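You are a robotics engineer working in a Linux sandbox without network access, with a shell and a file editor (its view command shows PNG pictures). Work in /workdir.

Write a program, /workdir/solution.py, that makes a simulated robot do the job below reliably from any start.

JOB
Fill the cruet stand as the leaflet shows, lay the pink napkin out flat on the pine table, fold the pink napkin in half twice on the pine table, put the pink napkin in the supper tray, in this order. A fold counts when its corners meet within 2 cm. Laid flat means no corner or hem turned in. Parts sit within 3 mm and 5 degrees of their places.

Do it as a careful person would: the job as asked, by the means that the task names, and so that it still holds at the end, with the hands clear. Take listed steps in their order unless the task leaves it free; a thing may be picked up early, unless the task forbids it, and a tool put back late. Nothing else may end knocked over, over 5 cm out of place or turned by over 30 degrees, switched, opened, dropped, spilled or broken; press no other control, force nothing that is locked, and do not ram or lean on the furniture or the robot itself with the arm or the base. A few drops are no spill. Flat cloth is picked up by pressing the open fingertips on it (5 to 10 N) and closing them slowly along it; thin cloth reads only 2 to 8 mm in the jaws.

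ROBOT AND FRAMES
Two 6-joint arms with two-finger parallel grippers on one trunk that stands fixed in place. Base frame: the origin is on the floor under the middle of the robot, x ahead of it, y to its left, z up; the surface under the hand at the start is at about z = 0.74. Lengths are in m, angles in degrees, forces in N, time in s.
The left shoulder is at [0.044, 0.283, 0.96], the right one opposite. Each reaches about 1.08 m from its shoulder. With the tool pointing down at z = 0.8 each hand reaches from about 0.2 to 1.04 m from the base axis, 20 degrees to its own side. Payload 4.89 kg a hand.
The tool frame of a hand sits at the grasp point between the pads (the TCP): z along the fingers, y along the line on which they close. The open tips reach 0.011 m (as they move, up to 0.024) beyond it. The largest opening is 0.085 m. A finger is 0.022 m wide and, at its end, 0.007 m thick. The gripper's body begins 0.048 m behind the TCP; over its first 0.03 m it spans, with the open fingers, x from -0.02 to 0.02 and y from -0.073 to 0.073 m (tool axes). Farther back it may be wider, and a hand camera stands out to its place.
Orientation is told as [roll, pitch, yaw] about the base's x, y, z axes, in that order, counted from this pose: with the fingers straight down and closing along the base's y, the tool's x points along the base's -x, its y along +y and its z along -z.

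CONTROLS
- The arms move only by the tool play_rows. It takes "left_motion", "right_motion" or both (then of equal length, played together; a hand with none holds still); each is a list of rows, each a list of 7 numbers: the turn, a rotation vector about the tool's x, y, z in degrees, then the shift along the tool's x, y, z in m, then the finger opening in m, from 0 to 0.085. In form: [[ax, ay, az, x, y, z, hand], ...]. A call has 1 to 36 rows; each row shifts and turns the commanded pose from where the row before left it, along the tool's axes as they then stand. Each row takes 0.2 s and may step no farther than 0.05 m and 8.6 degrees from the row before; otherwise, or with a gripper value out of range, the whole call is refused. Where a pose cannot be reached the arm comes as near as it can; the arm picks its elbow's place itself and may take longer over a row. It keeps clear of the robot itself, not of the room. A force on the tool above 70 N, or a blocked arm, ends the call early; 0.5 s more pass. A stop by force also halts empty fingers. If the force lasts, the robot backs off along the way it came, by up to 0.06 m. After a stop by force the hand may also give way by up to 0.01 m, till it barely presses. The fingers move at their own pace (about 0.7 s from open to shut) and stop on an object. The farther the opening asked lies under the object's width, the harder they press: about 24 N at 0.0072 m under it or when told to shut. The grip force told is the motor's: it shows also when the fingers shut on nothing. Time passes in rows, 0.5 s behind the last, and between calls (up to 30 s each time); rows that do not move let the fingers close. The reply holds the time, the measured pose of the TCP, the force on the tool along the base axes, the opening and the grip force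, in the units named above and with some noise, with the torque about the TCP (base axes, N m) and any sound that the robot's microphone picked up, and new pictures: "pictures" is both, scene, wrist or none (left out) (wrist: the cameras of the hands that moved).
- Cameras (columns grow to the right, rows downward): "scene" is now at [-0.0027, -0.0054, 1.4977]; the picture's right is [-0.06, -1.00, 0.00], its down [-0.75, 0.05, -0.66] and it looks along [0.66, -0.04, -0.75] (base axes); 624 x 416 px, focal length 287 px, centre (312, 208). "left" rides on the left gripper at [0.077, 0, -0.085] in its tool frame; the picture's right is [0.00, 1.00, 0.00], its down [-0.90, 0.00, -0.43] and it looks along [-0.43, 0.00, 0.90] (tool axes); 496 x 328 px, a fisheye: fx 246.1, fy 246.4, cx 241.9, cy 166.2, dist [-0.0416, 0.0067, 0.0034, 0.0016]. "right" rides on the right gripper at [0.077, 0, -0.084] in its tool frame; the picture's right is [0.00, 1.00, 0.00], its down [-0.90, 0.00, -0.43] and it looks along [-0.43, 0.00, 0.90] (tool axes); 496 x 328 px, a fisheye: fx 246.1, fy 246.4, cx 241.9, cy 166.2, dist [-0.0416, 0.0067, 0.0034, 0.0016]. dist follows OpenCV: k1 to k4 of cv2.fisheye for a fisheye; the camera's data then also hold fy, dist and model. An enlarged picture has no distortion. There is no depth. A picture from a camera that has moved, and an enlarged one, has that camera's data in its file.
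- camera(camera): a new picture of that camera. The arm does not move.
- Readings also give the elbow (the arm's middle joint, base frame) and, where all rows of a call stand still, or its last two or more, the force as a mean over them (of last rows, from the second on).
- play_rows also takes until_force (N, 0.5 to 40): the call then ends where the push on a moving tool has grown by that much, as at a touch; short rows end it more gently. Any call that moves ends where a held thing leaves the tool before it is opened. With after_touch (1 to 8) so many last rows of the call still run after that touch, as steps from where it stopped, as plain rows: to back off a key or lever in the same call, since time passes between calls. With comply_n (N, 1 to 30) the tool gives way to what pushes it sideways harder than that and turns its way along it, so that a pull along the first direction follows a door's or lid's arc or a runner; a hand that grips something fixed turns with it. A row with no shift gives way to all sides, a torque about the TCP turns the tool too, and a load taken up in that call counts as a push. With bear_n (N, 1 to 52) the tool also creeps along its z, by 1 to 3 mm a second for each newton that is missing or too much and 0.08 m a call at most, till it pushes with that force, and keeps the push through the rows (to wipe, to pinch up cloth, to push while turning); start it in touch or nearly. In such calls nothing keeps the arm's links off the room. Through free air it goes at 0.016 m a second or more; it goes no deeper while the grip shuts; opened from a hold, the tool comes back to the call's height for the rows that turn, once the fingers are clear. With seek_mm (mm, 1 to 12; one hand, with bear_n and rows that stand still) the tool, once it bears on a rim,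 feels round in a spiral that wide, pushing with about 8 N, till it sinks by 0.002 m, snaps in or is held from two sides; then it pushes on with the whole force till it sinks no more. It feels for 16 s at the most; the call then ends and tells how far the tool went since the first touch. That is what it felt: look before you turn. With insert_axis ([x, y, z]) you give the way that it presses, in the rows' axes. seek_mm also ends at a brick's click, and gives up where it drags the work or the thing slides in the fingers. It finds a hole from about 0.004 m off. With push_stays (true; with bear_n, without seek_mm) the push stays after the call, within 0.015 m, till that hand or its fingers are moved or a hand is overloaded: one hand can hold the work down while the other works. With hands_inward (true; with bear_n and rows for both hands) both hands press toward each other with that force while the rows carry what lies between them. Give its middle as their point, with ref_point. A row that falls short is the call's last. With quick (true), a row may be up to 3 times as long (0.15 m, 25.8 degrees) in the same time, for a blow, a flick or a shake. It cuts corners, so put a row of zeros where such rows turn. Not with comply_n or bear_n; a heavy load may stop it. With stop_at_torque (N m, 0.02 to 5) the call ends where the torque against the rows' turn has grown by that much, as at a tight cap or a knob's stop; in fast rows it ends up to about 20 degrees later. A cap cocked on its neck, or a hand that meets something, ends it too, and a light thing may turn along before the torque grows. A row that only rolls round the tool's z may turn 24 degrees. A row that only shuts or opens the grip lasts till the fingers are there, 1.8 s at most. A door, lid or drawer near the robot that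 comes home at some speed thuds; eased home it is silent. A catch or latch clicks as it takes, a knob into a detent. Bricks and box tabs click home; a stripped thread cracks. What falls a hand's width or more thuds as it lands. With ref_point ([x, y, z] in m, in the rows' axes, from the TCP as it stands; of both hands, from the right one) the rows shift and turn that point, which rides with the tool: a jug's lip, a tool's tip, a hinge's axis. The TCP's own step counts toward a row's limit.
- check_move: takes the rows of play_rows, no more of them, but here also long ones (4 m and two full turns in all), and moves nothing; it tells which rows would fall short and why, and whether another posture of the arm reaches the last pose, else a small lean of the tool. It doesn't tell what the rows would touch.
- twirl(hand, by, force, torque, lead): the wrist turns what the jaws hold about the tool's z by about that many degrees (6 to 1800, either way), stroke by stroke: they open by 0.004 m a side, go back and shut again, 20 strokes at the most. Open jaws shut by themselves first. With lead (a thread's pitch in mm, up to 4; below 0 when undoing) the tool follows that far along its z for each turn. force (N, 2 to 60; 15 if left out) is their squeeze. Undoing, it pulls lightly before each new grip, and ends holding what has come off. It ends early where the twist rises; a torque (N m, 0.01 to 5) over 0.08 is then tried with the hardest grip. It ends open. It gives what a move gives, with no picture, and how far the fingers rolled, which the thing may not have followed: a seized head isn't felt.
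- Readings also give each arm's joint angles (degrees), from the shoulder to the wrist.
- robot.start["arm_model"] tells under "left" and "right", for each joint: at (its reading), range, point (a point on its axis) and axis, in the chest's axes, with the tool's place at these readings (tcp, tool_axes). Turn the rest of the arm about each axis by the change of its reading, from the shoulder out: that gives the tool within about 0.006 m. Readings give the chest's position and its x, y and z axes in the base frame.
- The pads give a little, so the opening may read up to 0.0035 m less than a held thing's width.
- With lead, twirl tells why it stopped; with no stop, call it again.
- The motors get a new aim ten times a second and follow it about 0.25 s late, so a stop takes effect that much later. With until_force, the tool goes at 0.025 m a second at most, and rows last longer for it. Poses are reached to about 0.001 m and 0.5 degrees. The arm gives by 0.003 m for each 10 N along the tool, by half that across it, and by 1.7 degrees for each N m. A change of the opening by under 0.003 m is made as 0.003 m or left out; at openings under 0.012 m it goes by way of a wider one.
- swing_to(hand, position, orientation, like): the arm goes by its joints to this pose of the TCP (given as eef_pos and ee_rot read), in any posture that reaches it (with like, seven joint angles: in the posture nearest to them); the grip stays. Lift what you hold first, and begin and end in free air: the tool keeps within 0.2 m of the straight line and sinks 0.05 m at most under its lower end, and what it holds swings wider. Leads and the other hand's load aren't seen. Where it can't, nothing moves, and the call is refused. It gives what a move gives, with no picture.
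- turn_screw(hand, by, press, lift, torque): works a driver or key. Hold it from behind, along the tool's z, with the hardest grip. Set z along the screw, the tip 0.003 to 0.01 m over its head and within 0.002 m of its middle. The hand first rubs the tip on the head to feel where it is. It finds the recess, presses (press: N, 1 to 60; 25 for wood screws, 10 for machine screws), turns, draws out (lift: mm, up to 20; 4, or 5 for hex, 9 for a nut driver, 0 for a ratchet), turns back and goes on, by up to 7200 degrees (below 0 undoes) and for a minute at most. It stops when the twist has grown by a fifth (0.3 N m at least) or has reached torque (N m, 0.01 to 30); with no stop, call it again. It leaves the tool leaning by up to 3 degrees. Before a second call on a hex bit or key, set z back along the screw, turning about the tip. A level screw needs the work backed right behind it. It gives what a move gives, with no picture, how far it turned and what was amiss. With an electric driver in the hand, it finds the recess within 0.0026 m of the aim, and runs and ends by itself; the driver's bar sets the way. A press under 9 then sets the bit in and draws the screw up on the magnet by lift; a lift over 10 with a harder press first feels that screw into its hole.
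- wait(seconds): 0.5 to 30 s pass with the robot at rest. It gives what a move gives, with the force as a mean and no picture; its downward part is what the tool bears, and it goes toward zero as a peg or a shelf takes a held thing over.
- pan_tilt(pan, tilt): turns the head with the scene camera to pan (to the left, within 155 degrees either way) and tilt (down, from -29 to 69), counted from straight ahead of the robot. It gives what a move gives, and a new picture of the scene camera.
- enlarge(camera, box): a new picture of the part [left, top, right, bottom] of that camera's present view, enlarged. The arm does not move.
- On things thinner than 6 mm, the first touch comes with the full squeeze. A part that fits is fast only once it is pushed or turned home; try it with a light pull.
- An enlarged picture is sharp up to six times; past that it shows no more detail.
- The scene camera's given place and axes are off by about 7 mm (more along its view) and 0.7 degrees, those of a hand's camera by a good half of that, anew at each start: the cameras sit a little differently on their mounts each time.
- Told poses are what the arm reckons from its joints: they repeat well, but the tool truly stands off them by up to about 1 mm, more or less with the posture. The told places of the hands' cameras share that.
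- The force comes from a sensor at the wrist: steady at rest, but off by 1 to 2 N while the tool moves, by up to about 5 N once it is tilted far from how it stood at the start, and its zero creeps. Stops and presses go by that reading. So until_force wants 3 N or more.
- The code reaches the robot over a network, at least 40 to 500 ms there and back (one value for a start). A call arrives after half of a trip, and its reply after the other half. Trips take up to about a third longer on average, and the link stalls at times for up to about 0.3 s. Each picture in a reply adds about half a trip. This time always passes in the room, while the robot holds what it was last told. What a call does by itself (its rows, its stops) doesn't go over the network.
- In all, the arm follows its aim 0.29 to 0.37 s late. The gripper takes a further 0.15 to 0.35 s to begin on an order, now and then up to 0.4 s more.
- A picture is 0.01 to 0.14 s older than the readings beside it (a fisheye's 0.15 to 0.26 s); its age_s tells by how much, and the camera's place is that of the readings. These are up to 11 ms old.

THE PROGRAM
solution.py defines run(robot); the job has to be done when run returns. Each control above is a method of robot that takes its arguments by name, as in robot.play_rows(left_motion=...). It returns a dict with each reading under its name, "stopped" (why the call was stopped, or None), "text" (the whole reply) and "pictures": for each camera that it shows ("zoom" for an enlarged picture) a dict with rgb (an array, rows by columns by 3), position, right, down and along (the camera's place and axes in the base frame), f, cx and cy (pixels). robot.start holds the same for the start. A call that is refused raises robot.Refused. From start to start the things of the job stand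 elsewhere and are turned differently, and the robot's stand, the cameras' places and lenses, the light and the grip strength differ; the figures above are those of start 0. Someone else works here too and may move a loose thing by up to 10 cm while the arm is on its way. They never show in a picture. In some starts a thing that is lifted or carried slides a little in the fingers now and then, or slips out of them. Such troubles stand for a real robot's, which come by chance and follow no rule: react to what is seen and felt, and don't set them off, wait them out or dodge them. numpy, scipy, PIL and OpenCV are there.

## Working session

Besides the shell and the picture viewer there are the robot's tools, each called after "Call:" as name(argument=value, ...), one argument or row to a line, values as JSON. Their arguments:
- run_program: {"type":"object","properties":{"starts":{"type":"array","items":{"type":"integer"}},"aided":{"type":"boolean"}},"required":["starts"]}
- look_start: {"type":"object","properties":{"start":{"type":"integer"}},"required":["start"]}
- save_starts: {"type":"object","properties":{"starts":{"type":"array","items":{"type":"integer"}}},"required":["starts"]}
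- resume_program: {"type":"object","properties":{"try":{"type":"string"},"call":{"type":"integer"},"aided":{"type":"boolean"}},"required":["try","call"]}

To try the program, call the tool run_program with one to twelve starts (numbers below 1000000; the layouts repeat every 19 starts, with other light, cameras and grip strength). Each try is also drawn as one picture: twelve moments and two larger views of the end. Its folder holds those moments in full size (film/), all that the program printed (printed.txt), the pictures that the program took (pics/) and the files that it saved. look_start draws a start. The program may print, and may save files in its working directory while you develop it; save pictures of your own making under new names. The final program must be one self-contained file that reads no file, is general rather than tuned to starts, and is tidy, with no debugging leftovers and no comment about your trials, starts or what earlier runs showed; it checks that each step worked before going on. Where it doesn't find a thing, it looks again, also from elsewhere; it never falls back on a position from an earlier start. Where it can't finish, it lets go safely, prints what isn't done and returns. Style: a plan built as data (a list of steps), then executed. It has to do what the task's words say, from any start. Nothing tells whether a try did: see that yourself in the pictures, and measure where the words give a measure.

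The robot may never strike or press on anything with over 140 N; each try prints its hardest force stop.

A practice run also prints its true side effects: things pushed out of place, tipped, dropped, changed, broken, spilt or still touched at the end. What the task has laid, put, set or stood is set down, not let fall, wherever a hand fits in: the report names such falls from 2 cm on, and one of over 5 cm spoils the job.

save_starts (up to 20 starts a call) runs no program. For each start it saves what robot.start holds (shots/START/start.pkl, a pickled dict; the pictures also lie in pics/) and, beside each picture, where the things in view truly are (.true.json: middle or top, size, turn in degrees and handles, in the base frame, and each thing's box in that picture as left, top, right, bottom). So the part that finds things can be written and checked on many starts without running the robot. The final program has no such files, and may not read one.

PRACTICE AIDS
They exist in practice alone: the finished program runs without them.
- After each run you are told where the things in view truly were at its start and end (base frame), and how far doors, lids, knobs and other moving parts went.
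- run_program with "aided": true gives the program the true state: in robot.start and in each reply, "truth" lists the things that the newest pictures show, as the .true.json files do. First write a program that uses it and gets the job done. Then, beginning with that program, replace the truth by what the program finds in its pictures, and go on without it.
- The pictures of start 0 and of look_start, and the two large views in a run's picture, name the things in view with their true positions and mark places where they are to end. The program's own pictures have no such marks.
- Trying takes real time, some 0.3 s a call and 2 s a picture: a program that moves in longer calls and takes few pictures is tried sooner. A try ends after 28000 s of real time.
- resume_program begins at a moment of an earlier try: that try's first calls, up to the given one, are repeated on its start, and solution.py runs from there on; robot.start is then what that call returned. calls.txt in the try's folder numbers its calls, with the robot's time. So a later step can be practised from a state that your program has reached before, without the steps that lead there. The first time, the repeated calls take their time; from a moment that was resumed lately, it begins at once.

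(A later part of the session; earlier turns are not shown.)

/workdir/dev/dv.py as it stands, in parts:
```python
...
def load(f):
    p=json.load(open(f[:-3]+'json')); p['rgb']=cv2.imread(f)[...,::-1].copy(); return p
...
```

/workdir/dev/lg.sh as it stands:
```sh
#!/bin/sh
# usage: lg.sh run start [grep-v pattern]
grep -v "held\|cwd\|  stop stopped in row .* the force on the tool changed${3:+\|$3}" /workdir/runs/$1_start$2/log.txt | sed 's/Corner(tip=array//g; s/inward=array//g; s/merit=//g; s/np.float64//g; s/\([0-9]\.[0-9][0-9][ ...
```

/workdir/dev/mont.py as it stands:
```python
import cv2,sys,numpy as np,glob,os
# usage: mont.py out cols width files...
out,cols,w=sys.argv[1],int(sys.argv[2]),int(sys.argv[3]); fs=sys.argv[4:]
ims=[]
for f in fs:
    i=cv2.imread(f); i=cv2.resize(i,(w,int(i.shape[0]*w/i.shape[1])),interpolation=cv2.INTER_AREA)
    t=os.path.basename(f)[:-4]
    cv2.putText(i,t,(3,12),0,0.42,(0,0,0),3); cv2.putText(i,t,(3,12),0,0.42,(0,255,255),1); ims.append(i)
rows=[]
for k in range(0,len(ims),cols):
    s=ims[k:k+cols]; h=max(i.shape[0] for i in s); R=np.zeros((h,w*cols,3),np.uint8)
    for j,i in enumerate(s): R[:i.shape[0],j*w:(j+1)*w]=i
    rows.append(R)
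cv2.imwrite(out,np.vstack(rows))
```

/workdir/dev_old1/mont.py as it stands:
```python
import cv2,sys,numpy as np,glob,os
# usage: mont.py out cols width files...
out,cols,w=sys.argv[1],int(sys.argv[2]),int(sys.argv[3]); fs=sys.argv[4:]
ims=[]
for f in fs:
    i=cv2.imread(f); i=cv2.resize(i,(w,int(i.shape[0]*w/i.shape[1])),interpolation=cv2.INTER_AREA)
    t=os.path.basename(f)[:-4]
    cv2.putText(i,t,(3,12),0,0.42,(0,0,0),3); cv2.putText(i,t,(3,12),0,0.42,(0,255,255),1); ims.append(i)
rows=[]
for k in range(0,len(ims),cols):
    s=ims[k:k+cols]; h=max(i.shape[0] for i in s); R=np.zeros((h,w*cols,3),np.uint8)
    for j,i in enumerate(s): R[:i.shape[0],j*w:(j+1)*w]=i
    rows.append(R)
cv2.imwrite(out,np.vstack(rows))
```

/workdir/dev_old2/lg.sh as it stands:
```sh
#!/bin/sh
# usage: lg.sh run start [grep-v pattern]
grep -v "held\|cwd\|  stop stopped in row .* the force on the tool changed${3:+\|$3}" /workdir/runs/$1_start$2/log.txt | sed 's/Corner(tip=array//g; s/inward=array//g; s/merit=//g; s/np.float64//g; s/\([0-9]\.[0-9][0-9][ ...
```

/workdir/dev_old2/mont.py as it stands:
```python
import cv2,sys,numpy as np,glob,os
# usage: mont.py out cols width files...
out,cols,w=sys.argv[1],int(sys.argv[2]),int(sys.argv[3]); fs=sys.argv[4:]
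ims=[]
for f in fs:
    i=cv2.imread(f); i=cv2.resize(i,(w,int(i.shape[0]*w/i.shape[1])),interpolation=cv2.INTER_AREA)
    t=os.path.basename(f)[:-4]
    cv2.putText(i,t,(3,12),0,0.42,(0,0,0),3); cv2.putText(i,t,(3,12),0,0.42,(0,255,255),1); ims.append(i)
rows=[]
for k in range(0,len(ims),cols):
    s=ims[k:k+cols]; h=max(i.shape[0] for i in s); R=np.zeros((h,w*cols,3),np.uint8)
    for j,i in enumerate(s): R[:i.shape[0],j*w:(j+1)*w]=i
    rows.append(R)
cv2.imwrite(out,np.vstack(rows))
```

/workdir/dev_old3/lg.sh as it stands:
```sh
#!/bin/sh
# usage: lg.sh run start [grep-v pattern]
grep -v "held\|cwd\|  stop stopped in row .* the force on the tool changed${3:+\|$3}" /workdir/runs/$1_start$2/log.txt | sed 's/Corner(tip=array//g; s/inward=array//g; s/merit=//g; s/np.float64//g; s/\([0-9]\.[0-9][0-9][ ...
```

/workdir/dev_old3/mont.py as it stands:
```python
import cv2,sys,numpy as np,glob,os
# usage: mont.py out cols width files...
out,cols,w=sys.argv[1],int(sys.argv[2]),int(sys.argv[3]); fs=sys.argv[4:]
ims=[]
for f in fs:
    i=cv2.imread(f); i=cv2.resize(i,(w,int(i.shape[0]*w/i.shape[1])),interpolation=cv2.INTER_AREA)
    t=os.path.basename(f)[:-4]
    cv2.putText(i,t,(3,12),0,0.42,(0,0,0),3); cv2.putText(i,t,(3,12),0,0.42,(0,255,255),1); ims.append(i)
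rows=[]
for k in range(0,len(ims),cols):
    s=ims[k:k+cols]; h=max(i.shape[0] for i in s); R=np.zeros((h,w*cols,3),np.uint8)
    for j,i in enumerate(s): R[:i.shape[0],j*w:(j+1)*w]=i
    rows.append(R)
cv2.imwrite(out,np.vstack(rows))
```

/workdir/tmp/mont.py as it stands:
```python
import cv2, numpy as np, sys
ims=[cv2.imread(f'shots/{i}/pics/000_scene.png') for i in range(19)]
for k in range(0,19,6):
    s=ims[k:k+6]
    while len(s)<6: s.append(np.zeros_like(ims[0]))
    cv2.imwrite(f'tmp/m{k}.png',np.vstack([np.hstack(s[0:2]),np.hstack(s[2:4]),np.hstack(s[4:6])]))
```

```bash
cd /workdir && sed -n '224,229p' runs/046_start5/calls.txt | cut -c1-600; sed -n '/^268 /,/^275 /p' runs/046_start16/moves.txt | cut -c1-330;  sed -n '/^223 /,/^228 /p;/^235 /,/^237 /p' runs/046_start12/moves.txt | cut -c1-330; grep -l "check_move" dev/*.py; python3 - <<'E'
import pickle
s=pickle.load(open('/workdir/shots/5/start.pkl','rb'))
import pprint; pprint.pprint(s['arm_model'],width=200)
E
```

```text
224 439.1 s play_rows
225 439.6 s camera
226 440.4 s camera
227 441.9 s play_rows
228 443.8 s play_rows
229 448.9 s play_rows
268 t439.3 play_rows left_motion=26 right_motion=26 bear_n=8 L [0.4201, -0.054, 0.7656] [0.0, 0.2, -89.4] F[3.0, 0.5, 7.5] w0.0 g24.9 R [0.4213, -0.2879, 0.7652] [0.2, -0.4, 90.1] F[2.2, 1.3, 7.0] w0.0 g26.3 
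269 t440.5 play_rows left_motion=2 right_motion=2 L [0.4178, -0.0518, 0.8198] [-0.1, 0.2, -89.9] F[0.6, 0.1, -0.7] w0.0 g24.4 R [0.4176, -0.288, 0.8209] [0.2, 0.1, 90.1] F[0.3, -0.2, -0.6] w0.0 g25.3 
270 t442.7 play_rows left_motion=9 right_motion=9 L [0.4078, -0.0484, 0.8141] [25.7, 0.0, -89.9] F[0.9, -0.1, -0.3] w0.0851 g0.1 R [0.4074, -0.2912, 0.8181] [-25.6, 0.2, 90.0] F[-0.2, -1.1, 1.4] w0.0851 g0.1 
271 t442.7 camera camera=left  
272 t442.7 camera camera=right  
273 t444.0 play_rows left_motion=5 right_motion=5 L [0.4061, -0.0472, 0.7959] [25.7, 0.0, -89.9] F[0.5, 0.1, -0.2] w0.0851 g0.1 R [0.4074, -0.2912, 0.818] [-25.6, 0.2, 90.0] F[-0.4, -1.4, 1.6] w0.0851 g0.0 
274 t445.5 play_rows left_motion=4 right_motion=4 L [0.4047, -0.0467, 0.9004] [0.4, 0.2, -90.1] F[1.2, 0.0, -1.3] w0.0851 g0.1 R [0.4065, -0.2906, 0.9003] [-0.4, -0.2, 90.2] F[0.0, 0.2, -0.4] w0.0851 g0.3 
275 t450.7 play_rows left_motion=22 right_motion=22 L [0.4, 0.5392, 1.1013] [0.0, 0.0, -0.2] F[0.7, -0.4, -1.0] w0.0851 g0.0 R [0.3991, -0.5395, 1.1003] [0.2, -0.3, 0.3] F[0.5, 0.4, -0.4] w0.0851 g0.1 
223 t366.3 play_rows right_motion=1 R [0.5945, 0.1425, 0.7838] [-0.2, -0.2, -129.4] F[-0.3, -0.4, -0.3] w0.0401 g0.0 
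224 t367.7 play_rows right_motion=3 R [0.594, 0.1423, 0.8175] [-0.2, -0.2, -129.4] F[0.0, -0.7, 0.0] w0.0401 g0.0 
225 t369.8 play_rows right_motion=6 R [0.5896, 0.1438, 0.8515] [-0.2, -0.2, -129.4] F[-0.1, -0.1, -0.2] w0.0481 g0.0 
226 t369.8 camera camera=right  
227 t371.2 play_rows right_motion=5 R [0.597, 0.1426, 0.8332] [0.0, 0.1, -139.0] F[0.3, -0.5, 0.7] w0.0481 g0.1 
228 t372.4 play_rows left_motion=2 right_motion=2 L [0.5298, 0.444, 0.9647] [0.2, 0.3, -44.4] F[0.2, 0.1, -0.1] w0.05 g0.1 R [0.5976, 0.1419, 0.8997] [0.0, 0.1, -139.0] F[-0.2, -0.3, 0.1] w0.0481 g0.0 
235 t384.6 enlarge camera=scene box=[227, 185, 380, 298]  
236 t391.0 play_rows right_motion=30 R [0.6008, 0.1458, 0.9596] [-0.1, 0.0, -138.8] F[-0.1, -0.7, 0.0] w0.042 g0.1 
237 t392.0 play_rows left_motion=1 right_motion=1 L [0.5307, 0.44, 0.9609] [0.0, 0.4, -44.9] F[0.5, -0.2, 0.1] w0.05 g0.1 R [0.6009, 0.1453, 0.9595] [-0.1, 0.0, -138.7] F[-0.3, -0.9, -0.1] w0.042 g0.2 
dev/dbg.py
dev/x11.py
dev/xl2.py
{'left': {'at': [-7.3, 10.73, 0.0, 88.3, 99.0, 90.02, -7.27],
          'axis': [[0.0, 0.0, -1.0], [-0.127, 0.9919, 0.0], [0.0, 0.0, 0.0], [-0.127, 0.9919, 0.0], [0.127, -0.9919, 0.0], [0.9919, 0.127, -0.0006], [0.0007, -0.0003, 1.0]],
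          'point': [[0.06, 0.42, 0.0], [0.0775, 0.2831, 0.0], [0.0775, 0.2831, 0.0], [0.1394, 0.4231, 0.4176], [0.5234, 0.4723, 0.356], [0.5395, 0.3463, 0.356], [0.6387, 0.359, 0.2559]],
          'range': [[-170.0, 170.0], [-95.0, 112.0], [0.0, 0.0], [2.0, 164.0], [-66.0, 273.0], [-170.0, 170.0], [-175.0, 175.0]],
          'slides': [False, False, False, False, False, False, False],
          'tcp': [0.6386, 0.3591, 0.1139],
          'tool_axes': [[-1.0, -0.0005, 0.0007], [-0.0005, 1.0, 0.0003], [-0.0007, 0.0003, -1.0]]},
 'right': {'at': [1.51, 8.74, 0.0, 95.59, 104.29, 90.0, 1.52],
           'axis': [[0.0, 0.0, 1.0], [-0.0263, 0.9997, 0.0], [0.0, 0.0, 0.0], [-0.0263, 0.9997, 0.0], [0.0263, -0.9997, 0.0], [-0.9997, -0.0263, 0.0006], [-0.0006, -0.0001, -1.0]],
           'point': [[0.06, -0.42, 0.0], [0.0564, -0.282, 0.0], [0.0564, -0.282, 0.0], [0.1244, -0.4113, 0.4201], [0.504, -0.4013, 0.3231], [0.5007, -0.2743, 0.3231], [0.6006, -0.2717, 0.223]],
           'range': [[-170.0, 170.0], [-95.0, 112.0], [0.0, 0.0], [2.0, 164.0], [-66.0, 273.0], [-170.0, 170.0], [-175.0, 175.0]],
           'slides': [False, False, False, False, False, False, False],
           'tcp': [0.6005, -0.2717, 0.081],
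           'tool_axes': [[-1.0, 0.0003, 0.0006], [0.0003, 1.0, -0.0001], [-0.0006, -0.0001, -1.0]]}}
```

```bash
cd /workdir && for s in 1 7; do echo == $s; W=200 dev/lg.sh 046 $s | awk '/STEP make room/{f=1} f' | grep -v "  find\|  stand \|shape? [12]\|corner seen\|  tray 0"; done
```

```text
== 1
[173 430s] STEP make room for the napkin
[178 440s]   bed Frame(centre=array([ 0.449,-0.    ]),yaw=(0.033)) 0.06 [0. 0.]
[178 440s] STEP lay the napkin out flat
[181 448s] CLOTH area 0.322 open 0.26 top 0.798 [[666,43,1],[752,-42,1],[634,-139,1],[548,-72,1]] gaps [121,185,165,153,206,109]
[181 448s]   shape? 0 [245,201,143,118] [34,46] 62
[181 448s]   pair ([0.663,0.046]),([0.967,0.253]),0.467) ([ 0.546,-0.074]),([0.993,0.113]),0.837) 2.147
[188 489s]   pinch right 0.042 0.001
[190 500s] CLOTH area 0.218 open 0.3 top 0.798 [[660,48,0],[746,-41,1],[646,-182,1],[567,-169,16]] gaps [124,230,237,173,221,81]
[197 566s]   pinch left 0.042 0.002
[199 598s]   taut 0.229
[201 641s]   lean 20
[206 655s] CLOTH area 0.830 open 0.73 top 0.773 [[735,145,1],[535,142,14],[535,-165,1],[734,-130,16]] gaps [200,369,275,307,337,203]
[206 655s]   shape? 0 [320,244,271,264] [7,26] 17
[206 655s]   pair ([0.522,0.145]),([ 0.703,-0.710]),1.0) ([ 0.529,-0.174]),([0.637,0.770]),1.0) 4.801
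[221 721s]   TRUE scooped -30 [[633,160,1],[449,152,32],[438,-145,29],[631,-131,7]] gaps [187,363,291,297,337,195] top 0.772 tips [[451,124,7],[451,-117,7]]
[223 747s]   taut 0.250
[225 781s]   lean 30
[230 798s] CLOTH area 1.1 open 1 top 0.748 [[465,160,1],[781,155,1],[779,-156,1],[465,-146,2]] gaps [316,445,306,311,436,314]
[230 798s]   shape? 0 [312,315,313,317] [2,8] 7
[230 798s] STEP fold the napkin in half
[233 803s] CLOTH area 1.1 open 1 top 0.748 [[465,160,1],[781,155,1],[779,-156,1],[465,-146,2]] gaps [316,445,306,311,436,314]
[233 803s]   shape? 0 [312,315,313,317] [2,8] 7
[248 856s]   TRUE scooped -30 [[430,146,22],[742,147,1],[741,-164,1],[439,-151,28]] gaps [313,440,297,311,426,303] top 0.768 tips [[451,123,7],[452,-128,6]]
[250 859s]   bites [0.028 0.028] 0.078
[257 904s]   lean 45 gaps [0.015 0.003 ]
[258 904s]   TRUE landed [[671,142,39],[688,147,1],[689,-164,1],[677,-158,34]] gaps [42,309,300,311,307,36] top 0.779 tips [[662,117,16],[659,-136,16]]
[265 945s]   lean 45 gaps [0.016 0.002 ]
[266 946s]   TRUE landed [[671,142,40],[688,147,1],[690,-164,1],[680,-157,35]] gaps [43,309,299,311,306,36] top 0.78 tips [[661,118,16],[662,-135,17]]
[273 975s]   lean 45 gaps [0.    0.001]
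[274 975s]   TRUE landed [[673,143,38],[688,147,1],[690,-164,1],[681,-158,34]] gaps [40,310,301,311,307,35] top 0.778 tips [[662,118,16],[663,-136,16]]
[279 987s] CLOTH area 0.553 open 0.5 top 0.757 [[689,144,17],[688,150,1],[691,-164,1],[687,-162,2]] gaps [17,308,306,314,312,5]
[279 987s] STEP fold the napkin in half again
[282 991s] CLOTH area 0.554 open 0.5 top 0.757 [[689,144,17],[688,150,1],[691,-164,1],[687,-162,2]] gaps [17,308,306,314,312,5]
[291 1028s]   TRUE turned [[738,-72,16],[743,-72,1],[434,-79,-10],[433,-74,-6]] gaps [16,305,306,309,310,6] top 0.756 tips [[704,-1,57],[467,0,57]]
[298 1072s]   TRUE scooped -30 [[734,-75,16],[739,-74,1],[438,-73,28],[438,-66,31]] gaps [16,296,297,302,303,8] top 0.771 tips [[451,60,7],[451,-62,7]]
[300 1075s]   bites [0.029 0.032] 0.059
[307 1134s]   lean 45 gaps [0. 0.]
[308 1136s]   TRUE landed [[679,-78,15],[683,-78,1],[672,-75,35],[672,-69,35]] gaps [15,21,23,36,37,6] top 0.778 tips [[667,56,17],[654,-64,17]]
[313 1151s] CLOTH area 0.283 open 0.26 top 0.758 [[682,-79,9],[683,-78,1],[683,-81,11],[685,-76,11]] gaps [8,3,5,10,10,5]
[313 1151s] STEP turn the napkin's open corner to the table's edge
[316 1154s] CLOTH area 0.283 open 0.26 top 0.758 [[682,-79,9],[683,-78,1],[683,-81,11],[685,-76,11]] gaps [8,3,5,10,10,5]
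[316 1154s]   corner 0.241 -0.084 -0.04 0.030
[324 1191s]   TRUE slid [[427,-35,4],[432,-35,-12],[424,-34,5],[427,-39,5]] gaps [17,3,4,19,18,6] top 0.758 tips [[529,380,196],[529,-40,50]]
[324 1191s] STEP put the tray back,if it was moved aside
[324 1191s] STEP put the napkin in the tray
[330 1202s] CLOTH area 0.024 open 0.27 top 0.758 [[427,-35,4],[432,-35,-12],[424,-34,5],[427,-39,5]] gaps [17,3,4,19,18,6]
[330 1202s]   in tray [-86,268] [19,-166]
[333 1207s] CLOTH area 0.286 open 0.27 top 0.758 [[427,-35,4],[432,-35,-12],[424,-34,5],[427,-39,5]] gaps [17,3,4,19,18,6]
[333 1207s]   corner -0.025 -0.036 -0.04 0.030
[340 1235s]   TRUE slid [[419,-38,0],[427,-39,-15],[417,-38,1],[419,-43,2]] gaps [17,2,5,19,19,5] top 0.757 tips [[529,380,196],[527,-41,47]]
[345 1281s]   TRUE scooped -30 [[433,-38,38],[446,-39,15],[430,-34,46],[432,-40,42]] gaps [26,9,5,35,30,7] top 0.786 tips [[529,380,196],[452,-40,7]]
[349 1331s]   TRUE hanging [[737,-270,266],[738,-272,239],[734,-266,273],[739,-271,270]] gaps [27,9,5,35,31,8] top 1.013 tips [[529,380,196],[738,-271,230]]
[351 1373s]   TRUE laid [[571,-455,47],[583,-443,27],[564,-454,55],[570,-458,52]] gaps [26,11,6,36,32,8] top 0.795 tips [[529,380,196],[587,-439,21]]
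[360 1413s] CLOTH area 0.296 open 0.26 top 0.759 [[557,-473,10],[572,-456,5],[551,-469,10],[556,-473,11]] gaps [23,7,1,25,24,6]
[360 1413s]   in tray [-5,-16] [62,17]
[360 1413s] PRINT The job is done.
[360 1413s] END
== 7
[176 492s] STEP make room for the napkin
[181 505s]   bed Frame(centre=array([ 0.499,-0.07  ]),yaw=(0.092)) 0.041 [0. 0.]
[181 505s] STEP lay the napkin out flat
[184 514s] CLOTH area 0.331 open 0.28 top 0.801 [[741,1,1],[802,-91,1],[671,-199,1],[583,-63,1]] gaps [110,212,170,170,221,162]
[184 514s]   shape? 0 [213,98,121,273] [33,45] 59
[184 514s]   pair ([ 0.580,-0.063]),([ 0.922,-0.386]),0.772) ([ 0.697,-0.213]),([-0.160, 0.987]),0.475) 2.111
[191 553s]   pinch left 0.042 0.001
[193 562s] CLOTH area 0.256 open 0.34 top 0.801 [[741,1,1],[802,-91,1],[648,-188,1],[618,10,15]] gaps [110,211,124,182,210,201]
[200 617s]   pinch right 0.042 0.001
[202 646s]   taut 0.198
[204 678s]   lean 10
[209 693s] CLOTH area 0.908 open 0.79 top 0.768 [[604,141,2],[517,-153,1],[761,-134,1],[795,42,1]] gaps [307,317,215,245,340,179]
[209 693s]   shape? 0 [320,300,291,245] [6,26] 38
[209 693s]   pair ([0.601,0.145]),([ 0.470,-0.882]),1.0) ([ 0.510,-0.161]),([0.853,0.520]),1.0) 4.754
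[224 756s]   TRUE scooped -30 [[488,80,26],[489,-219,28],[703,-146,1],[688,44,1]] gaps [299,313,205,228,331,191] top 0.768 tips [[501,50,7],[502,-191,7]]
[226 780s]   taut 0.250
[228 815s]   lean 10
[233 831s] CLOTH area 1.097 open 0.99 top 0.749 [[831,89,1],[836,-226,1],[519,-229,1],[518,74,4]] gaps [315,445,313,317,437,303]
[233 831s]   shape? 0 [310,315,314,316] [3,6] 7
[233 831s] STEP fold the napkin in half
[236 837s] CLOTH area 1.097 open 0.99 top 0.749 [[831,89,1],[836,-226,1],[519,-229,1],[518,74,4]] gaps [315,445,313,317,437,303]
[236 837s]   shape? 0 [310,315,314,316] [3,6] 7
[251 887s]   TRUE scooped -30 [[794,92,1],[794,-223,1],[490,-219,27],[493,81,23]] gaps [315,436,302,305,428,300] top 0.767 tips [[501,52,7],[501,-190,7]]
[253 890s]   bites [0.025 0.026] 0.058
[260 936s]   lean 30 gaps [0.    0.001]
[261 938s]   TRUE landed [[739,92,1],[739,-223,1],[725,-216,34],[727,82,29]] gaps [315,310,32,37,307,298] top 0.774 tips [[713,54,16],[711,-186,15]]
[266 955s] CLOTH area 0.556 open 0.5 top 0.749 [[739,92,1],[739,-223,1],[739,-220,2],[736,85,2]] gaps [315,312,8,3,308,305]
[266 955s] STEP fold the napkin in half again
[269 958s] CLOTH area 0.556 open 0.5 top 0.749 [[739,92,1],[739,-223,1],[739,-220,2],[736,85,2]] gaps [315,312,8,3,308,305]
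[278 992s]   TRUE turned [[795,-147,1],[481,-149,-6],[483,-148,-4],[788,-144,2]] gaps [314,312,8,3,307,305] top 0.749 tips [[753,-70,56],[518,-70,57]]
[285 1016s]   TRUE scooped -30 [[792,-148,1],[490,-145,27],[489,-144,29],[785,-145,2]] gaps [303,304,8,2,296,297] top 0.77 tips [[502,-10,7],[501,-132,7]]
[287 1020s]   bites [0.030 0.031] 0.059
[294 1087s]   lean 30 gaps [0.     0.001]
[295 1089s]   TRUE landed [[735,-151,1],[716,-147,36],[717,-145,36],[729,-147,2]] gaps [40,40,7,2,36,36] top 0.78 tips [[708,-12,16],[704,-133,16]]
[300 1110s] CLOTH area 0.278 open 0.26 top 0.754 [[735,-152,1],[731,-150,3],[735,-148,3],[729,-148,2]] gaps [5,4,7,4,3,6]
[300 1110s] STEP turn the napkin's open corner to the table's edge
[303 1116s] CLOTH area 0.278 open 0.26 top 0.754 [[735,-152,1],[731,-150,3],[735,-148,3],[729,-148,2]] gaps [5,4,7,4,3,6]
[303 1116s]   corner 0.234 -0.081 -0.04 0.030
[310 1167s]   TRUE slid [[468,-108,-8],[471,-105,1],[470,-110,-2],[475,-106,-5]] gaps [10,7,8,6,7,7] top 0.755 tips [[579,311,196],[575,-111,47]]
[310 1167s] STEP put the tray back,if it was moved aside
[310 1167s] STEP put the napkin in the tray
[316 1177s] CLOTH area 0.097 open 0.26 top 0.755 [[468,-108,-8],[471,-105,1],[470,-110,-2],[475,-106,-5]] gaps [10,7,8,6,7,7]
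[316 1177s]   in tray [-187,257] [-108,-173]
[319 1182s] CLOTH area 0.289 open 0.26 top 0.755 [[468,-108,-8],[471,-105,1],[470,-110,-2],[475,-106,-5]] gaps [10,7,8,6,7,7]
[319 1182s]   corner -0.033 -0.037 -0.04 0.030
[324 1208s]   TRUE scooped -30 [[488,-108,31],[484,-107,41],[484,-110,39],[486,-106,35]] gaps [11,9,5,4,6,6] top 0.781 tips [[579,310,197],[502,-108,7]]
[328 1261s]   TRUE hanging [[888,-294,258],[887,-291,267],[890,-294,266],[886,-291,263]] gaps [10,8,6,4,4,6] top 1.007 tips [[579,310,197],[888,-292,229]]
[330 1308s]   TRUE laid [[726,-474,42],[721,-476,51],[724,-479,50],[722,-474,47]] gaps [10,10,6,4,5,6] top 0.791 tips [[579,310,197],[738,-459,21]]
[338 1340s] CLOTH area 0.289 open 0.26 top 0.759 [[710,-493,5],[707,-489,7],[710,-494,6],[709,-492,5]] gaps [5,1,1,6,4,2]
[338 1340s]   in tray [-2,-11] [59,27]
[338 1340s] PRINT The job is done.
[338 1340s] END
```

```bash
cd /workdir && for r in 043 044 045; do echo == $r; W=220 dev/lg.sh $r 7 | grep -v "  find\|  stand \|shape? [12]\|corner seen\|  tray 0" | head -40; done; cat dev/x11.py | head -60; grep -n "held \[" runs/046_start{1,7}/log.txt | tail -22 | cut -c1-150; grep -h "TRUE hanging\|TRUE laid\|TRUE slid" runs/04[0-2]*/log.txt | cut -c1-200
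```

```text
== 043
[12 767s] CLOTH area 0.281 open 0.26 top 0.764 [[735,-84,1],[727,-83,3],[728,-80,3],[731,-74,2]] gaps [8,8,11,3,10,7]
[21 794s]   TRUE slid [[634,-106,1],[625,-105,3],[627,-103,3],[630,-96,2]] gaps [9,8,11,3,10,8] top 0.764 tips [[579,381,196],[533,-30,47]]
[26 815s]   TRUE scooped -30 [[629,-105,1],[619,-103,3],[622,-102,3],[625,-95,2]] gaps [10,8,11,3,10,8] top 0.771 tips [[579,381,196],[501,-29,5]]
[29 848s]   TRUE hanging [[850,-428,42],[874,-427,59],[861,-434,51],[860,-431,52]] gaps [29,15,14,17,16,3] top 0.95 tips [[579,381,196],[851,-398,186]]
[32 868s]   TRUE laid [[842,-419,5],[863,-455,12],[864,-460,5],[853,-440,4]] gaps [42,47,24,9,20,23] top 0.785 tips [[579,381,196],[737,-403,19]]
[37 885s] CLOTH area 0.267 open 0.23 top 0.781 [[843,-420,5],[863,-457,12],[865,-460,5],[853,-440,4]] gaps [43,46,22,8,21,23]
[37 885s] PRINT the napkin does not lie folded in the tray
[38 885s]   TRUE end [[843,-420,5],[863,-457,12],[865,-460,5],[853,-440,4]] gaps [43,46,22,8,21,23] top 0.781 tips [[400,540,335],[402,-541,332]]
[38 885s] END
== 044
[7 7s] CLOTH area 0.281 open 0.26 top 0.764 [[735,-84,1],[727,-83,3],[728,-80,3],[731,-74,2]] gaps [8,8,11,3,10,7]
[7 7s] turn Frame(centre=array([0.659,0.000]),yaw=130.870) Frame(centre=array([ 0.576,-0.049]),yaw=(0.087))
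[14 53s]   TRUE slid [[470,-53,-11],[474,-46,0],[474,-50,-1],[479,-56,-5]] gaps [14,11,11,4,12,9] top 0.764 tips [[579,380,196],[576,-51,47]]
[19 80s]   TRUE scooped -30 [[486,-53,33],[484,-46,40],[486,-50,36],[486,-57,33]] gaps [10,4,4,6,13,8] top 0.78 tips [[579,380,196],[501,-49,8]]
[21 97s]   TRUE lifted [[579,-54,260],[581,-47,266],[580,-50,262],[580,-58,260]] gaps [9,5,4,5,13,8] top 1.006 tips [[579,380,196],[579,-49,229]]
[22 98s] [0.039,0.120,0.233,0.317,0.325]
[24 116s]   TRUE hanging [[888,-291,258],[889,-294,263],[887,-291,260],[883,-287,257]] gaps [6,2,6,5,11,6] top 1.003 tips [[579,380,196],[888,-292,227]]
[26 133s]   TRUE half [[807,-382,146],[806,-386,149],[805,-382,146],[801,-377,145]] gaps [5,2,8,5,11,6] top 0.889 tips [[579,380,196],[815,-373,117]]
[28 150s]   TRUE laid [[725,-472,43],[724,-477,45],[723,-473,43],[719,-467,42]] gaps [5,2,8,5,12,7] top 0.785 tips [[579,380,196],[738,-459,18]]
[33 164s] CLOTH area 0.297 open 0.26 top 0.769 [[715,-483,12],[710,-496,5],[711,-489,8],[709,-479,11]] gaps [16,8,7,8,18,11]
[33 164s] END
== 045
[7 7s] CLOTH area 0.281 open 0.26 top 0.764 [[735,-84,1],[727,-83,3],[728,-80,3],[731,-74,2]] gaps [8,8,11,3,10,7]
[7 7s] turn Frame(centre=array([0.659,0.000]),yaw=130.878) Frame(centre=array([ 0.576,-0.049]),yaw=(0.087))
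[14 45s]   TRUE slid [[469,-54,-12],[473,-48,0],[474,-51,-1],[478,-58,-5]] gaps [14,12,12,3,12,9] top 0.764 tips [[579,380,196],[576,-51,46]]
[19 72s]   TRUE scooped -30 [[487,-54,32],[485,-47,40],[486,-51,37],[487,-58,33]] gaps [11,6,4,5,13,8] top 0.78 tips [[579,380,196],[502,-49,8]]
[21 88s]   TRUE lifted [[579,-55,259],[581,-48,266],[580,-52,262],[580,-59,259]] gaps [10,4,4,6,13,8] top 1.006 tips [[579,380,196],[579,-50,230]]
[22 89s] [0.039,0.120,0.233,0.317,0.325]
[24 105s]   TRUE hanging [[893,-297,256],[887,-289,263],[890,-292,259],[896,-298,256]] gaps [12,7,3,6,15,9] top 1.003 tips [[579,380,196],[888,-292,226]]
[26 121s]   TRUE half [[812,-388,143],[804,-383,151],[807,-385,147],[814,-390,144]] gaps [12,7,3,5,14,9] top 0.891 tips [[579,380,196],[816,-374,117]]
[28 137s]   TRUE laid [[730,-478,39],[721,-475,47],[725,-476,44],[732,-480,41]] gaps [12,7,3,5,13,9] top 0.787 tips [[579,380,196],[738,-459,18]]
[33 151s] CLOTH area 0.313 open 0.26 top 0.765 [[714,-490,5],[708,-484,6],[713,-487,6],[718,-491,6]] gaps [9,3,4,6,12,6]
[33 151s] END
def _run(robot):
    scene=Scene(Rig(robot)); rig=scene.rig; scene.table=Frame(np.array([0.7,0.0]),0.0); scene.wood={}
    def rows(hand,goal):
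        a=rig.aim[hand]; turn=Rotation.from_matrix(a.axes.T@goal.axes).as_rotvec(degrees=True); shift=a.axes.T@(goal.position-a.position)
        return [[float(v) for v in (*turn,*shift,goal.opening)]]
    def pose(hand,x,y,h,lean,roll,op=0.085):
        inward=direction(-lean)*op/2
        return tips_at([x+inward[0],y],h+inward[1],turn_about([0,1,0],lean)@turn_about([1,0,0],-roll*SIDE[hand])@across_edge(hand),op)
    rig.go({h:[pose(h,0.42,0.2*SIDE[h],0.12,0,0)] for h in HANDS})
    first=1
    for edge in (0.35,0.40):
      for mid in (0.0,-0.06,-0.12,-0.18,0.06):
        for half,roll in ((0.137,0),(0.06,0),(0.06,6),(0.06,12)):
            out=[]
            for lean in (-30,-25,-20,-15):
                r=robot.check_move(**{h+'_motion':rows(h,pose(h,edge-0.032,mid+half*SIDE[h],0.06,lean,roll))+[[0,0,0,*map(float,pose(h,0,0,0,lean,roll).axes.T@[0.01,0,-0.09]),0.085]] for h in HANDS})
                if first: note(r); first=0
                t=r['text']; out.append(t)
            note(edge,mid,half,roll,*[t.replace('\n',' ')[:int(_os.environ.get('W',400))] + ' || ' for t in out])
runs/046_start1/log.txt:166:[302 1101s sim443]   held [('left', 0.0019), ('right', 0.0019)]
runs/046_start1/log.txt:169:[305 1131s sim447]   held [('left', 0.0019), ('right', 0.0019)]
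runs/046_start1/log.txt:194:[345 1281s sim511]   held [('right', 0.0032)]
runs/046_start1/log.txt:195:[346 1305s sim514]   held [('right', 0.0029)]
runs/046_start1/log.txt:197:[348 1329s sim518]   held [('right', 0.0029)]
runs/046_start7/log.txt:113:[192 560s sim289]   held [('left', 0.0019)]
runs/046_start7/log.txt:117:[201 634s sim306]   held [('left', 0.0019), ('right', 0.0017)]
runs/046_start7/log.txt:120:[202 646s sim308]   held [('left', 0.0019), ('right', 0.0017)]
runs/046_start7/log.txt:121:[204 678s sim316]   held [('left', 0.0019), ('right', 0.0017)]
runs/046_start7/log.txt:133:[224 756s sim347]   held [('left', 0.0017), ('right', 0.0017)]
runs/046_start7/log.txt:134:[225 771s sim349]   held [('left', 0.0017), ('right', 0.0017)]
runs/046_start7/log.txt:137:[226 780s sim352]   held [('left', 0.0017), ('right', 0.0017)]
runs/046_start7/log.txt:138:[228 815s sim359]   held [('left', 0.0017), ('right', 0.0017)]
runs/046_start7/log.txt:150:[251 887s sim390]   held [('left', 0.0017), ('right', 0.0017)]
runs/046_start7/log.txt:152:[255 909s sim395]   held [('left', 0.0017), ('right', 0.0017)]
runs/046_start7/log.txt:155:[258 933s sim399]   held [('left', 0.0017), ('right', 0.0017)]
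runs/046_start7/log.txt:171:[285 1016s sim436]   held [('left', 0.0019), ('right', 0.0019)]
runs/046_start7/log.txt:173:[289 1052s sim441]   held [('left', 0.0019), ('right', 0.0019)]
runs/046_start7/log.txt:176:[292 1083s sim445]   held [('left', 0.0019), ('right', 0.0019)]
runs/046_start7/log.txt:199:[324 1208s sim497]   held [('right', 0.0031)]
runs/046_start7/log.txt:200:[325 1234s sim500]   held [('right', 0.0031)]
runs/046_start7/log.txt:202:[327 1258s sim504]   held [('right', 0.0031)]
[60 302s sim118]   TRUE slid [[432, 125, -12], [428, -187, 3], [655, -176, 2], [647, 93, 1]] gaps [312, 375, 218, 227, 355, 269] top 0.763 tips [[462, 97, 56], [461, -156, 56]]
[83 439s sim162]   TRUE slid [[744, 129, 1], [743, -183, 1], [438, -183, -15], [431, 123, -8]] gaps [312, 437, 313, 305, 437, 306] top 0.745 tips [[462, 92, 57], [461, -152, 57]]
[106 571s sim206]   TRUE slid [[432, 127, -11], [429, -187, 2], [735, -182, 14], [743, 121, 7]] gaps [314, 433, 312, 306, 440, 303] top 0.754 tips [[462, 97, 57], [461, -157, 57]]
[129 695s sim250]   TRUE slid [[745, 123, 1], [741, -188, 1], [442, -183, -18], [430, 124, -7]] gaps [311, 431, 315, 300, 441, 307] top 0.744 tips [[461, 93, 57], [461, -153, 57]]
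[152 819s sim293]   TRUE slid [[430, 127, -15], [430, -188, 2], [730, -180, 20], [740, 124, 7]] gaps [315, 431, 311, 301, 440, 304] top 0.76 tips [[462, 98, 56], [462, -157, 56]]
[177 958s sim341]   TRUE slid [[745, 119, 1], [735, -193, 1], [449, -186, -25], [431, 125, -9]] gaps [312, 426, 314, 287, 440, 312] top 0.744 tips [[462, 94, 56], [461, -153, 57]]
[200 1101s sim385]   TRUE slid [[432, 127, -9], [430, -188, -1], [726, -189, 18], [746, 120, 6]] gaps [315, 432, 314, 297, 441, 310] top 0.758 tips [[462, 97, 57], [461, -156, 56]]
[223 1201s sim429]   TRUE slid [[742, 130, 1], [742, -183, 1], [449, -187, -16], [430, 123, -13]] gaps [313, 432, 312, 294, 437, 311] top 0.744 tips [[462, 94, 56], [461, -154, 57]]
[246 1299s sim473]   TRUE slid [[432, 128, -10], [430, -188, -2], [722, -189, 16], [746, 119, 5]] gaps [316, 430, 314, 293, 441, 309] top 0.757 tips [[462, 97, 57], [462, -156, 57]]
[272 1417s sim521]   TRUE slid [[743, 127, 1], [742, -185, 1], [449, -186, -16], [430, 124, -12]] gaps [312, 430, 313, 293, 439, 311] top 0.745 tips [[462, 95, 56], [461, -154, 56]]
[60 295s sim116]   TRUE slid [[480, 176, -7], [481, -135, 3], [733, -121, 21], [719, 154, 6]] gaps [311, 391, 240, 253, 374, 276] top 0.765 tips [[512, 144, 57], [513, -105, 56]]
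[83 428s sim159]   TRUE slid [[794, 181, 1], [796, -130, 1], [486, -133, -15], [487, 172, -13]] gaps [311, 440, 307, 310, 432, 305] top 0.747 tips [[513, 140, 56], [513, -99, 57]]
[106 550s sim201]   TRUE slid [[481, 177, -8], [479, -137, -3], [796, -139, 5], [794, 172, 4]] gaps [314, 446, 313, 317, 441, 311] top 0.746 tips [[513, 146, 57], [514, -105, 56]]
[129 671s sim243]   TRUE slid [[793, 185, 1], [799, -127, 1], [486, -137, -12], [482, 176, -11]] gaps [312, 445, 311, 313, 439, 313] top 0.745 tips [[513, 144, 57], [513, -104, 57]]
[152 783s sim286]   TRUE slid [[481, 177, -8], [482, -137, -2], [798, -137, 6], [794, 172, 4]] gaps [314, 446, 313, 316, 439, 309] top 0.746 tips [[512, 145, 57], [513, -105, 56]]
[177 909s sim331]   TRUE slid [[795, 181, 1], [797, -131, 1], [486, -136, -13], [483, 176, -10]] gaps [312, 443, 312, 311, 439, 312] top 0.745 tips [[513, 144, 56], [512, -104, 56]]
[200 1048s sim373]   TRUE slid [[482, 178, -6], [481, -137, -3], [797, -139, 6], [796, 171, 5]] gaps [315, 447, 314, 316, 441, 310] top 0.746 tips [[513, 144, 57], [513, -104, 56]]
[226 1160s sim418]   TRUE slid [[794, 185, 1], [797, -127, 1], [485, -136, -13], [483, 177, -11]] gaps [312, 446, 311, 312, 437, 313] top 0.745 tips [[513, 144, 57], [513, -103, 56]]
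[60 296s sim118]   TRUE slid [[329, 177, -6], [331, -134, -6], [568, -79, 18], [561, 142, 1]] gaps [311, 351, 235, 244, 359, 222] top 0.762 tips [[363, 143, 56], [362, -103, 57]]
[86 440s sim165]   TRUE slid [[642, 186, 1], [648, -124, 1], [335, -133, -11], [330, 170, -9]] gaps [310, 443, 313, 313, 433, 303] top 0.746 tips [[363, 141, 57], [362, -100, 57]]
[69 405s sim148]   TRUE slid [[330, 6, -7], [332, -305, -3], [553, -280, 3], [572, -19, 14]] gaps [311, 363, 244, 222, 374, 262] top 0.762 tips [[362, -26, 56], [363, -274, 58]]
[110 672s sim233]   TRUE slid [[330, 7, -8], [330, -306, -4], [560, -309, 1], [571, -22, 24]] gaps [313, 391, 245, 230, 374, 288] top 0.764 tips [[362, -25, 57], [363, -276, 57]]
[151 987s sim330]   TRUE slid [[331, 5, -6], [331, -304, -4], [542, -299, 4], [578, -10, 8]] gaps [309, 370, 248, 211, 384, 291] top 0.764 tips [[362, -26, 57], [363, -274, 57]]
[60 286s sim106]   TRUE slid [[380, 154, -8], [381, -153, -6], [618, -131, 1], [617, 124, 1]] gaps [307, 371, 239, 238, 364, 255] top 0.764 tips [[413, 121, 57], [413, -122, 56]]
[83 411s sim144]   TRUE slid [[695, 152, 1], [677, -149, 32], [397, -152, -30], [382, 150, -8]] gaps [303, 427, 313, 287, 422, 303] top 0.772 tips [[413, 119, 57], [413, -120, 57]]
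[112 567s sim193]   TRUE slid [[382, 157, -8], [383, -157, -9], [684, -139, 39], [695, 146, 11]] gaps [314, 425, 314, 305, 435, 287] top 0.779 tips [[412, 126, 56], [413, -125, 57]]
[135 687s sim231]   TRUE slid [[694, 164, 1], [690, -133, 30], [384, -156, -11], [381, 153, -9]] gaps [298, 446, 313, 310, 423, 309] top 0.77 tips [[413, 121, 57], [412, -121, 57]]
[158 792s sim270]   TRUE slid [[382, 156, -8], [384, -157, -9], [684, -126, 44], [695, 152, 11]] gaps [313, 416, 314, 306, 439, 280] top 0.784 tips [[412, 124, 57], [413, -124, 57]]
[183 918s sim311]   TRUE slid [[696, 161, 1], [690, -144, 30], [383, -155, -11], [381, 155, -6]] gaps [306, 445, 315, 310, 431, 310] top 0.77 tips [[412, 123, 56], [413, -123, 57]]
[212 1084s sim360]   TRUE slid [[382, 158, -9], [384, -158, -9], [685, -127, 44], [695, 154, 8]] gaps [316, 419, 313, 307, 441, 283] top 0.784 tips [[412, 125, 57], [413, -124, 57]]
[235 1185s sim399]   TRUE slid [[695, 160, 1], [688, -137, 33], [382, -156, -10], [380, 154, -7]] gaps [299, 445, 315, 310, 426, 310] top 0.773 tips [[413, 124, 57], [413, -123, 57]]
[258 1278s sim438]   TRUE slid [[382, 156, -9], [383, -158, -9], [678, -117, 44], [696, 150, 8]] gaps [314, 406, 315, 303, 439, 270] top 0.784 tips [[412, 124, 56], [412, -125, 57]]
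[287 1397s sim487]   TRUE slid [[695, 162, 1], [691, -135, 32], [382, -156, -9], [380, 155, -7]] gaps [299, 446, 315, 312, 427, 311] top 0.772 tips [[414, 124, 57], [413, -124, 57]]
[316 1537s sim535]   TRUE slid [[381, 157, -9], [383, -158, -9], [682, -124, 44], [694, 152, 8]] gaps [315, 415, 314, 306, 439, 279] top 0.784 tips [[413, 124, 56], [413, -124, 57]]
[347 1681s sim586]   TRUE slid [[696, 160, 1], [690, -136, 33], [384, -157, -11], [380, 156, -6]] gaps [298, 445, 316, 310, 428, 313] top 0.773 tips [[413, 124, 57], [413, -124, 58]]
[370 1801s sim625]   TRUE slid [[382, 156, -9], [383, -157, -10], [681, -122, 44], [695, 153, 7]] gaps [313, 412, 313, 305, 440, 278] top 0.784 tips [[412, 124, 57], [413, -124, 57]]
[393 1893s sim664]   TRUE slid [[696, 159, 1], [693, -140, 31], [383, -157, -11], [381, 156, -7]] gaps [301, 445, 315, 313, 432, 313] top 0.771 tips [[413, 124, 57], [413, -124, 57]]
[422 1985s sim713]   TRUE slid [[382, 156, -8], [384, -157, -9], [682, -121, 43], [695, 154, 6]] gaps [313, 411, 313, 305, 440, 278] top 0.783 tips [[413, 124, 57], [412, -124, 57]]
[445 2102s sim752]   TRUE slid [[698, 157, 1], [692, -143, 30], [382, -158, -8], [382, 154, -5]] gaps [301, 446, 316, 313, 431, 312] top 0.77 tips [[413, 125, 56], [413, -123, 58]]
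[468 2228s sim792]   TRUE slid [[382, 156, -9], [384, -156, -8], [677, -115, 41], [695, 153, 6]] gaps [312, 404, 313, 300, 439, 271] top 0.781 tips [[413, 124, 57], [413, -124, 57]]
[66 322s sim116]   TRUE slid [[428, 122, 4], [437, -123, -28], [728, -127, 19], [641, 133, 2]] gaps [247, 390, 213, 295, 329, 275] top 0.765 tips [[463, 117, 56], [465, -100, 57]]
[124 670s sim215]   TRUE slid [[430, 122, -4], [437, -128, -15], [653, -127, 4], [635, 90, 1]] gaps [250, 334, 208, 217, 295, 218] top 0.766 tips [[463, 118, 56], [464, -100, 56]]
[147 795s sim252]   TRUE slid [[744, 119, 1], [741, -127, 1], [437, -126, -16], [435, 116, -15]] gaps [246, 393, 309, 304, 391, 242] top 0.763 tips [[463, 114, 56], [463, -94, 56]]
[170 934s sim290]   TRUE slid [[428, 122, -7], [433, -130, -11], [737, -126, 14], [738, 114, 16]] gaps [252, 397, 311, 305, 392, 240] top 0.767 tips [[463, 119, 56], [463, -99, 56]]
[195 1095s sim332]   TRUE slid [[747, 119, 1], [745, -128, 1], [442, -128, -16], [435, 118, -11]] gaps [247, 393, 312, 303, 396, 246] top 0.765 tips [[463, 116, 57], [463, -97, 57]]
[218 1204s sim369]   TRUE slid [[426, 121, -8], [433, -131, -10], [734, -122, 18], [739, 122, 11]] gaps [252, 393, 314, 302, 398, 244] top 0.758 tips [[463, 120, 57], [463, -99, 56]]
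[241 1299s sim407]   TRUE slid [[745, 124, 1], [747, -124, 1], [443, -130, -16], [433, 119, -12]] gaps [248, 395, 312, 305, 397, 249] top 0.764 tips [[463, 117, 57], [463, -97, 57]]
[264 1411s sim446]   TRUE slid [[428, 123, -5], [432, -131, -10], [732, -124, 19], [741, 121, 12]] gaps [254, 392, 313, 301, 399, 245] top 0.759 tips [[462, 119, 56], [464, -101, 56]]
[287 1548s sim484]   TRUE slid [[746, 121, 3], [744, -129, 1], [440, -129, -16], [434, 120, -12]] gaps [250, 396, 312, 304, 398, 249] top 0.764 tips [[462, 117, 57], [463, -99, 56]]
[310 1680s sim522]   TRUE slid [[428, 123, -4], [433, -132, -10], [735, -126, 18], [741, 117, 12]] gaps [255, 396, 313, 303, 397, 243] top 0.764 tips [[463, 120, 57], [463, -100, 56]]
[335 1803s sim562]   TRUE slid [[745, 123, 2], [746, -127, 1], [441, -130, -16], [434, 120, -13]] gaps [250, 396, 311, 305, 398, 250] top 0.763 tips [[462, 118, 57], [464, -98, 57]]
[358 1896s sim599]   TRUE slid [[428, 123, -6], [432, -131, -10], [733, -127, 18], [739, 120, 13]] gaps [254, 395, 312, 302, 397, 247] top 0.758 tips [[463, 120, 57], [464, -99, 56]]
[381 1981s sim637]   TRUE slid [[746, 122, 2], [744, -129, 1], [440, -128, -17], [434, 120, -11]] gaps [251, 396, 312, 305, 398, 248] top 0.764 tips [[463, 117, 57], [464, -98, 57]]
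[404 2103s sim676]   TRUE slid [[429, 123, -2], [433, -131, -9], [736, -128, 17], [742, 118, 13]] gaps [254, 397, 313, 304, 397, 246] top 0.757 tips [[463, 119, 56], [463, -100, 56]]
[427 2244s sim714]   TRUE slid [[744, 121, 1], [742, -131, 1], [440, -129, -18], [434, 121, -13]] gaps [252, 394, 310, 303, 398, 250] top 0.757 tips [[463, 117, 56], [464, -98, 57]]
[450 2385s sim751]   TRUE slid [[428, 124, -5], [432, -131, -10], [736, -125, 19], [740, 120, 11]] gaps [255, 397, 312, 305, 398, 245] top 0.759 tips [[463, 119, 57], [463, -100, 57]]
[220 750s sim409]   TRUE slid [[434, -9, -8], [432, -313, -8], [646, -292, 26], [640, -47, 1]] gaps [304, 355, 210, 218, 338, 246] top 0.766 tips [[468, -43, 56], [469, -277, 56]]
[248 859s sim465]   TRUE slid [[747, 1, 1], [747, -312, 1], [432, -313, -5], [433, -9, 1]] gaps [313, 445, 314, 315, 436, 304] top 0.745 tips [[468, -43, 56], [469, -276, 56]]
[243 804s sim375]   TRUE slid [[432, 146, -11], [637, 102, 1], [630, -139, 3], [432, -166, -8]] gaps [210, 347, 312, 241, 338, 200] top 0.768 tips [[467, 112, 57], [467, -131, 56]]
[303 1041s sim476]   TRUE slid [[734, 147, 2], [429, 144, 0], [430, -163, 3], [742, -151, 1]] gaps [305, 434, 298, 307, 430, 312] top 0.752 tips [[467, 109, 57], [466, -129, 56]]
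[331 1159s sim520]   TRUE slid [[433, 142, -12], [741, 146, 1], [744, -163, 1], [431, -162, -7]] gaps [308, 436, 304, 309, 437, 313] top 0.746 tips [[467, 106, 57], [466, -126, 56]]
[221 702s sim340]   TRUE slid [[585, 157, 2], [379, 156, -7], [377, -155, -6], [585, -135, 16]] gaps [206, 375, 292, 311, 357, 210] top 0.766 tips [[417, 123, 56], [418, -123, 57]]
[252 819s sim393]   TRUE slid [[384, 151, -12], [696, 146, 1], [697, -159, 1], [382, -157, -2]] gaps [312, 441, 308, 305, 436, 315] top 0.766 tips [[418, 119, 57], [417, -119, 57]]
[283 942s sim445]   TRUE slid [[695, 154, 4], [380, 158, -7], [381, -159, -6], [697, -146, 1]] gaps [315, 443, 300, 317, 439, 316] top 0.767 tips [[417, 124, 57], [417, -124, 57]]
[314 1056s sim498]   TRUE slid [[384, 154, -10], [698, 148, 2], [697, -156, 1], [380, -156, -1]] gaps [314, 441, 310, 304, 440, 317] top 0.767 tips [[417, 122, 56], [418, -121, 57]]
[219 810s sim420]   TRUE slid [[329, 133, -6], [333, -174, -10], [541, -113, 1], [546, 90, 1]] gaps [307, 325, 221, 217, 339, 203] top 0.769 tips [[367, 101, 56], [368, -142, 56]]
[253 954s sim493]   TRUE slid [[646, 142, 1], [649, -171, 3], [339, -173, -12], [331, 133, -3]] gaps [313, 440, 315, 310, 440, 306] top 0.745 tips [[367, 97, 57], [367, -138, 57]]
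[225 633s sim331]   TRUE slid [[479, 152, 0], [481, -152, -10], [733, -145, 10], [694, 117, 11]] gaps [304, 391, 218, 253, 344, 265] top 0.761 tips [[516, 119, 56], [517, -119, 57]]
[253 749s sim375]   TRUE slid [[797, 160, 1], [797, -152, 1], [486, -153, -13], [482, 153, -2]] gaps [312, 441, 315, 311, 438, 306] top 0.745 tips [[516, 119, 56], [516, -118, 56]]
```

```bash
cd /workdir && python3 dev/mont.py tmp/m.png 4 400 runs/046_start0/k{195,204,230,264}_cloth.jpg runs/046_start5/k{181,190,215,235}_cloth.jpg runs/046_start12/k{181,190,215}_cloth.jpg runs/046_start7/k209_cloth.jpg runs/046_start16/k{211,220,236,261}_cloth.jpg
```

```text
(no output)
```

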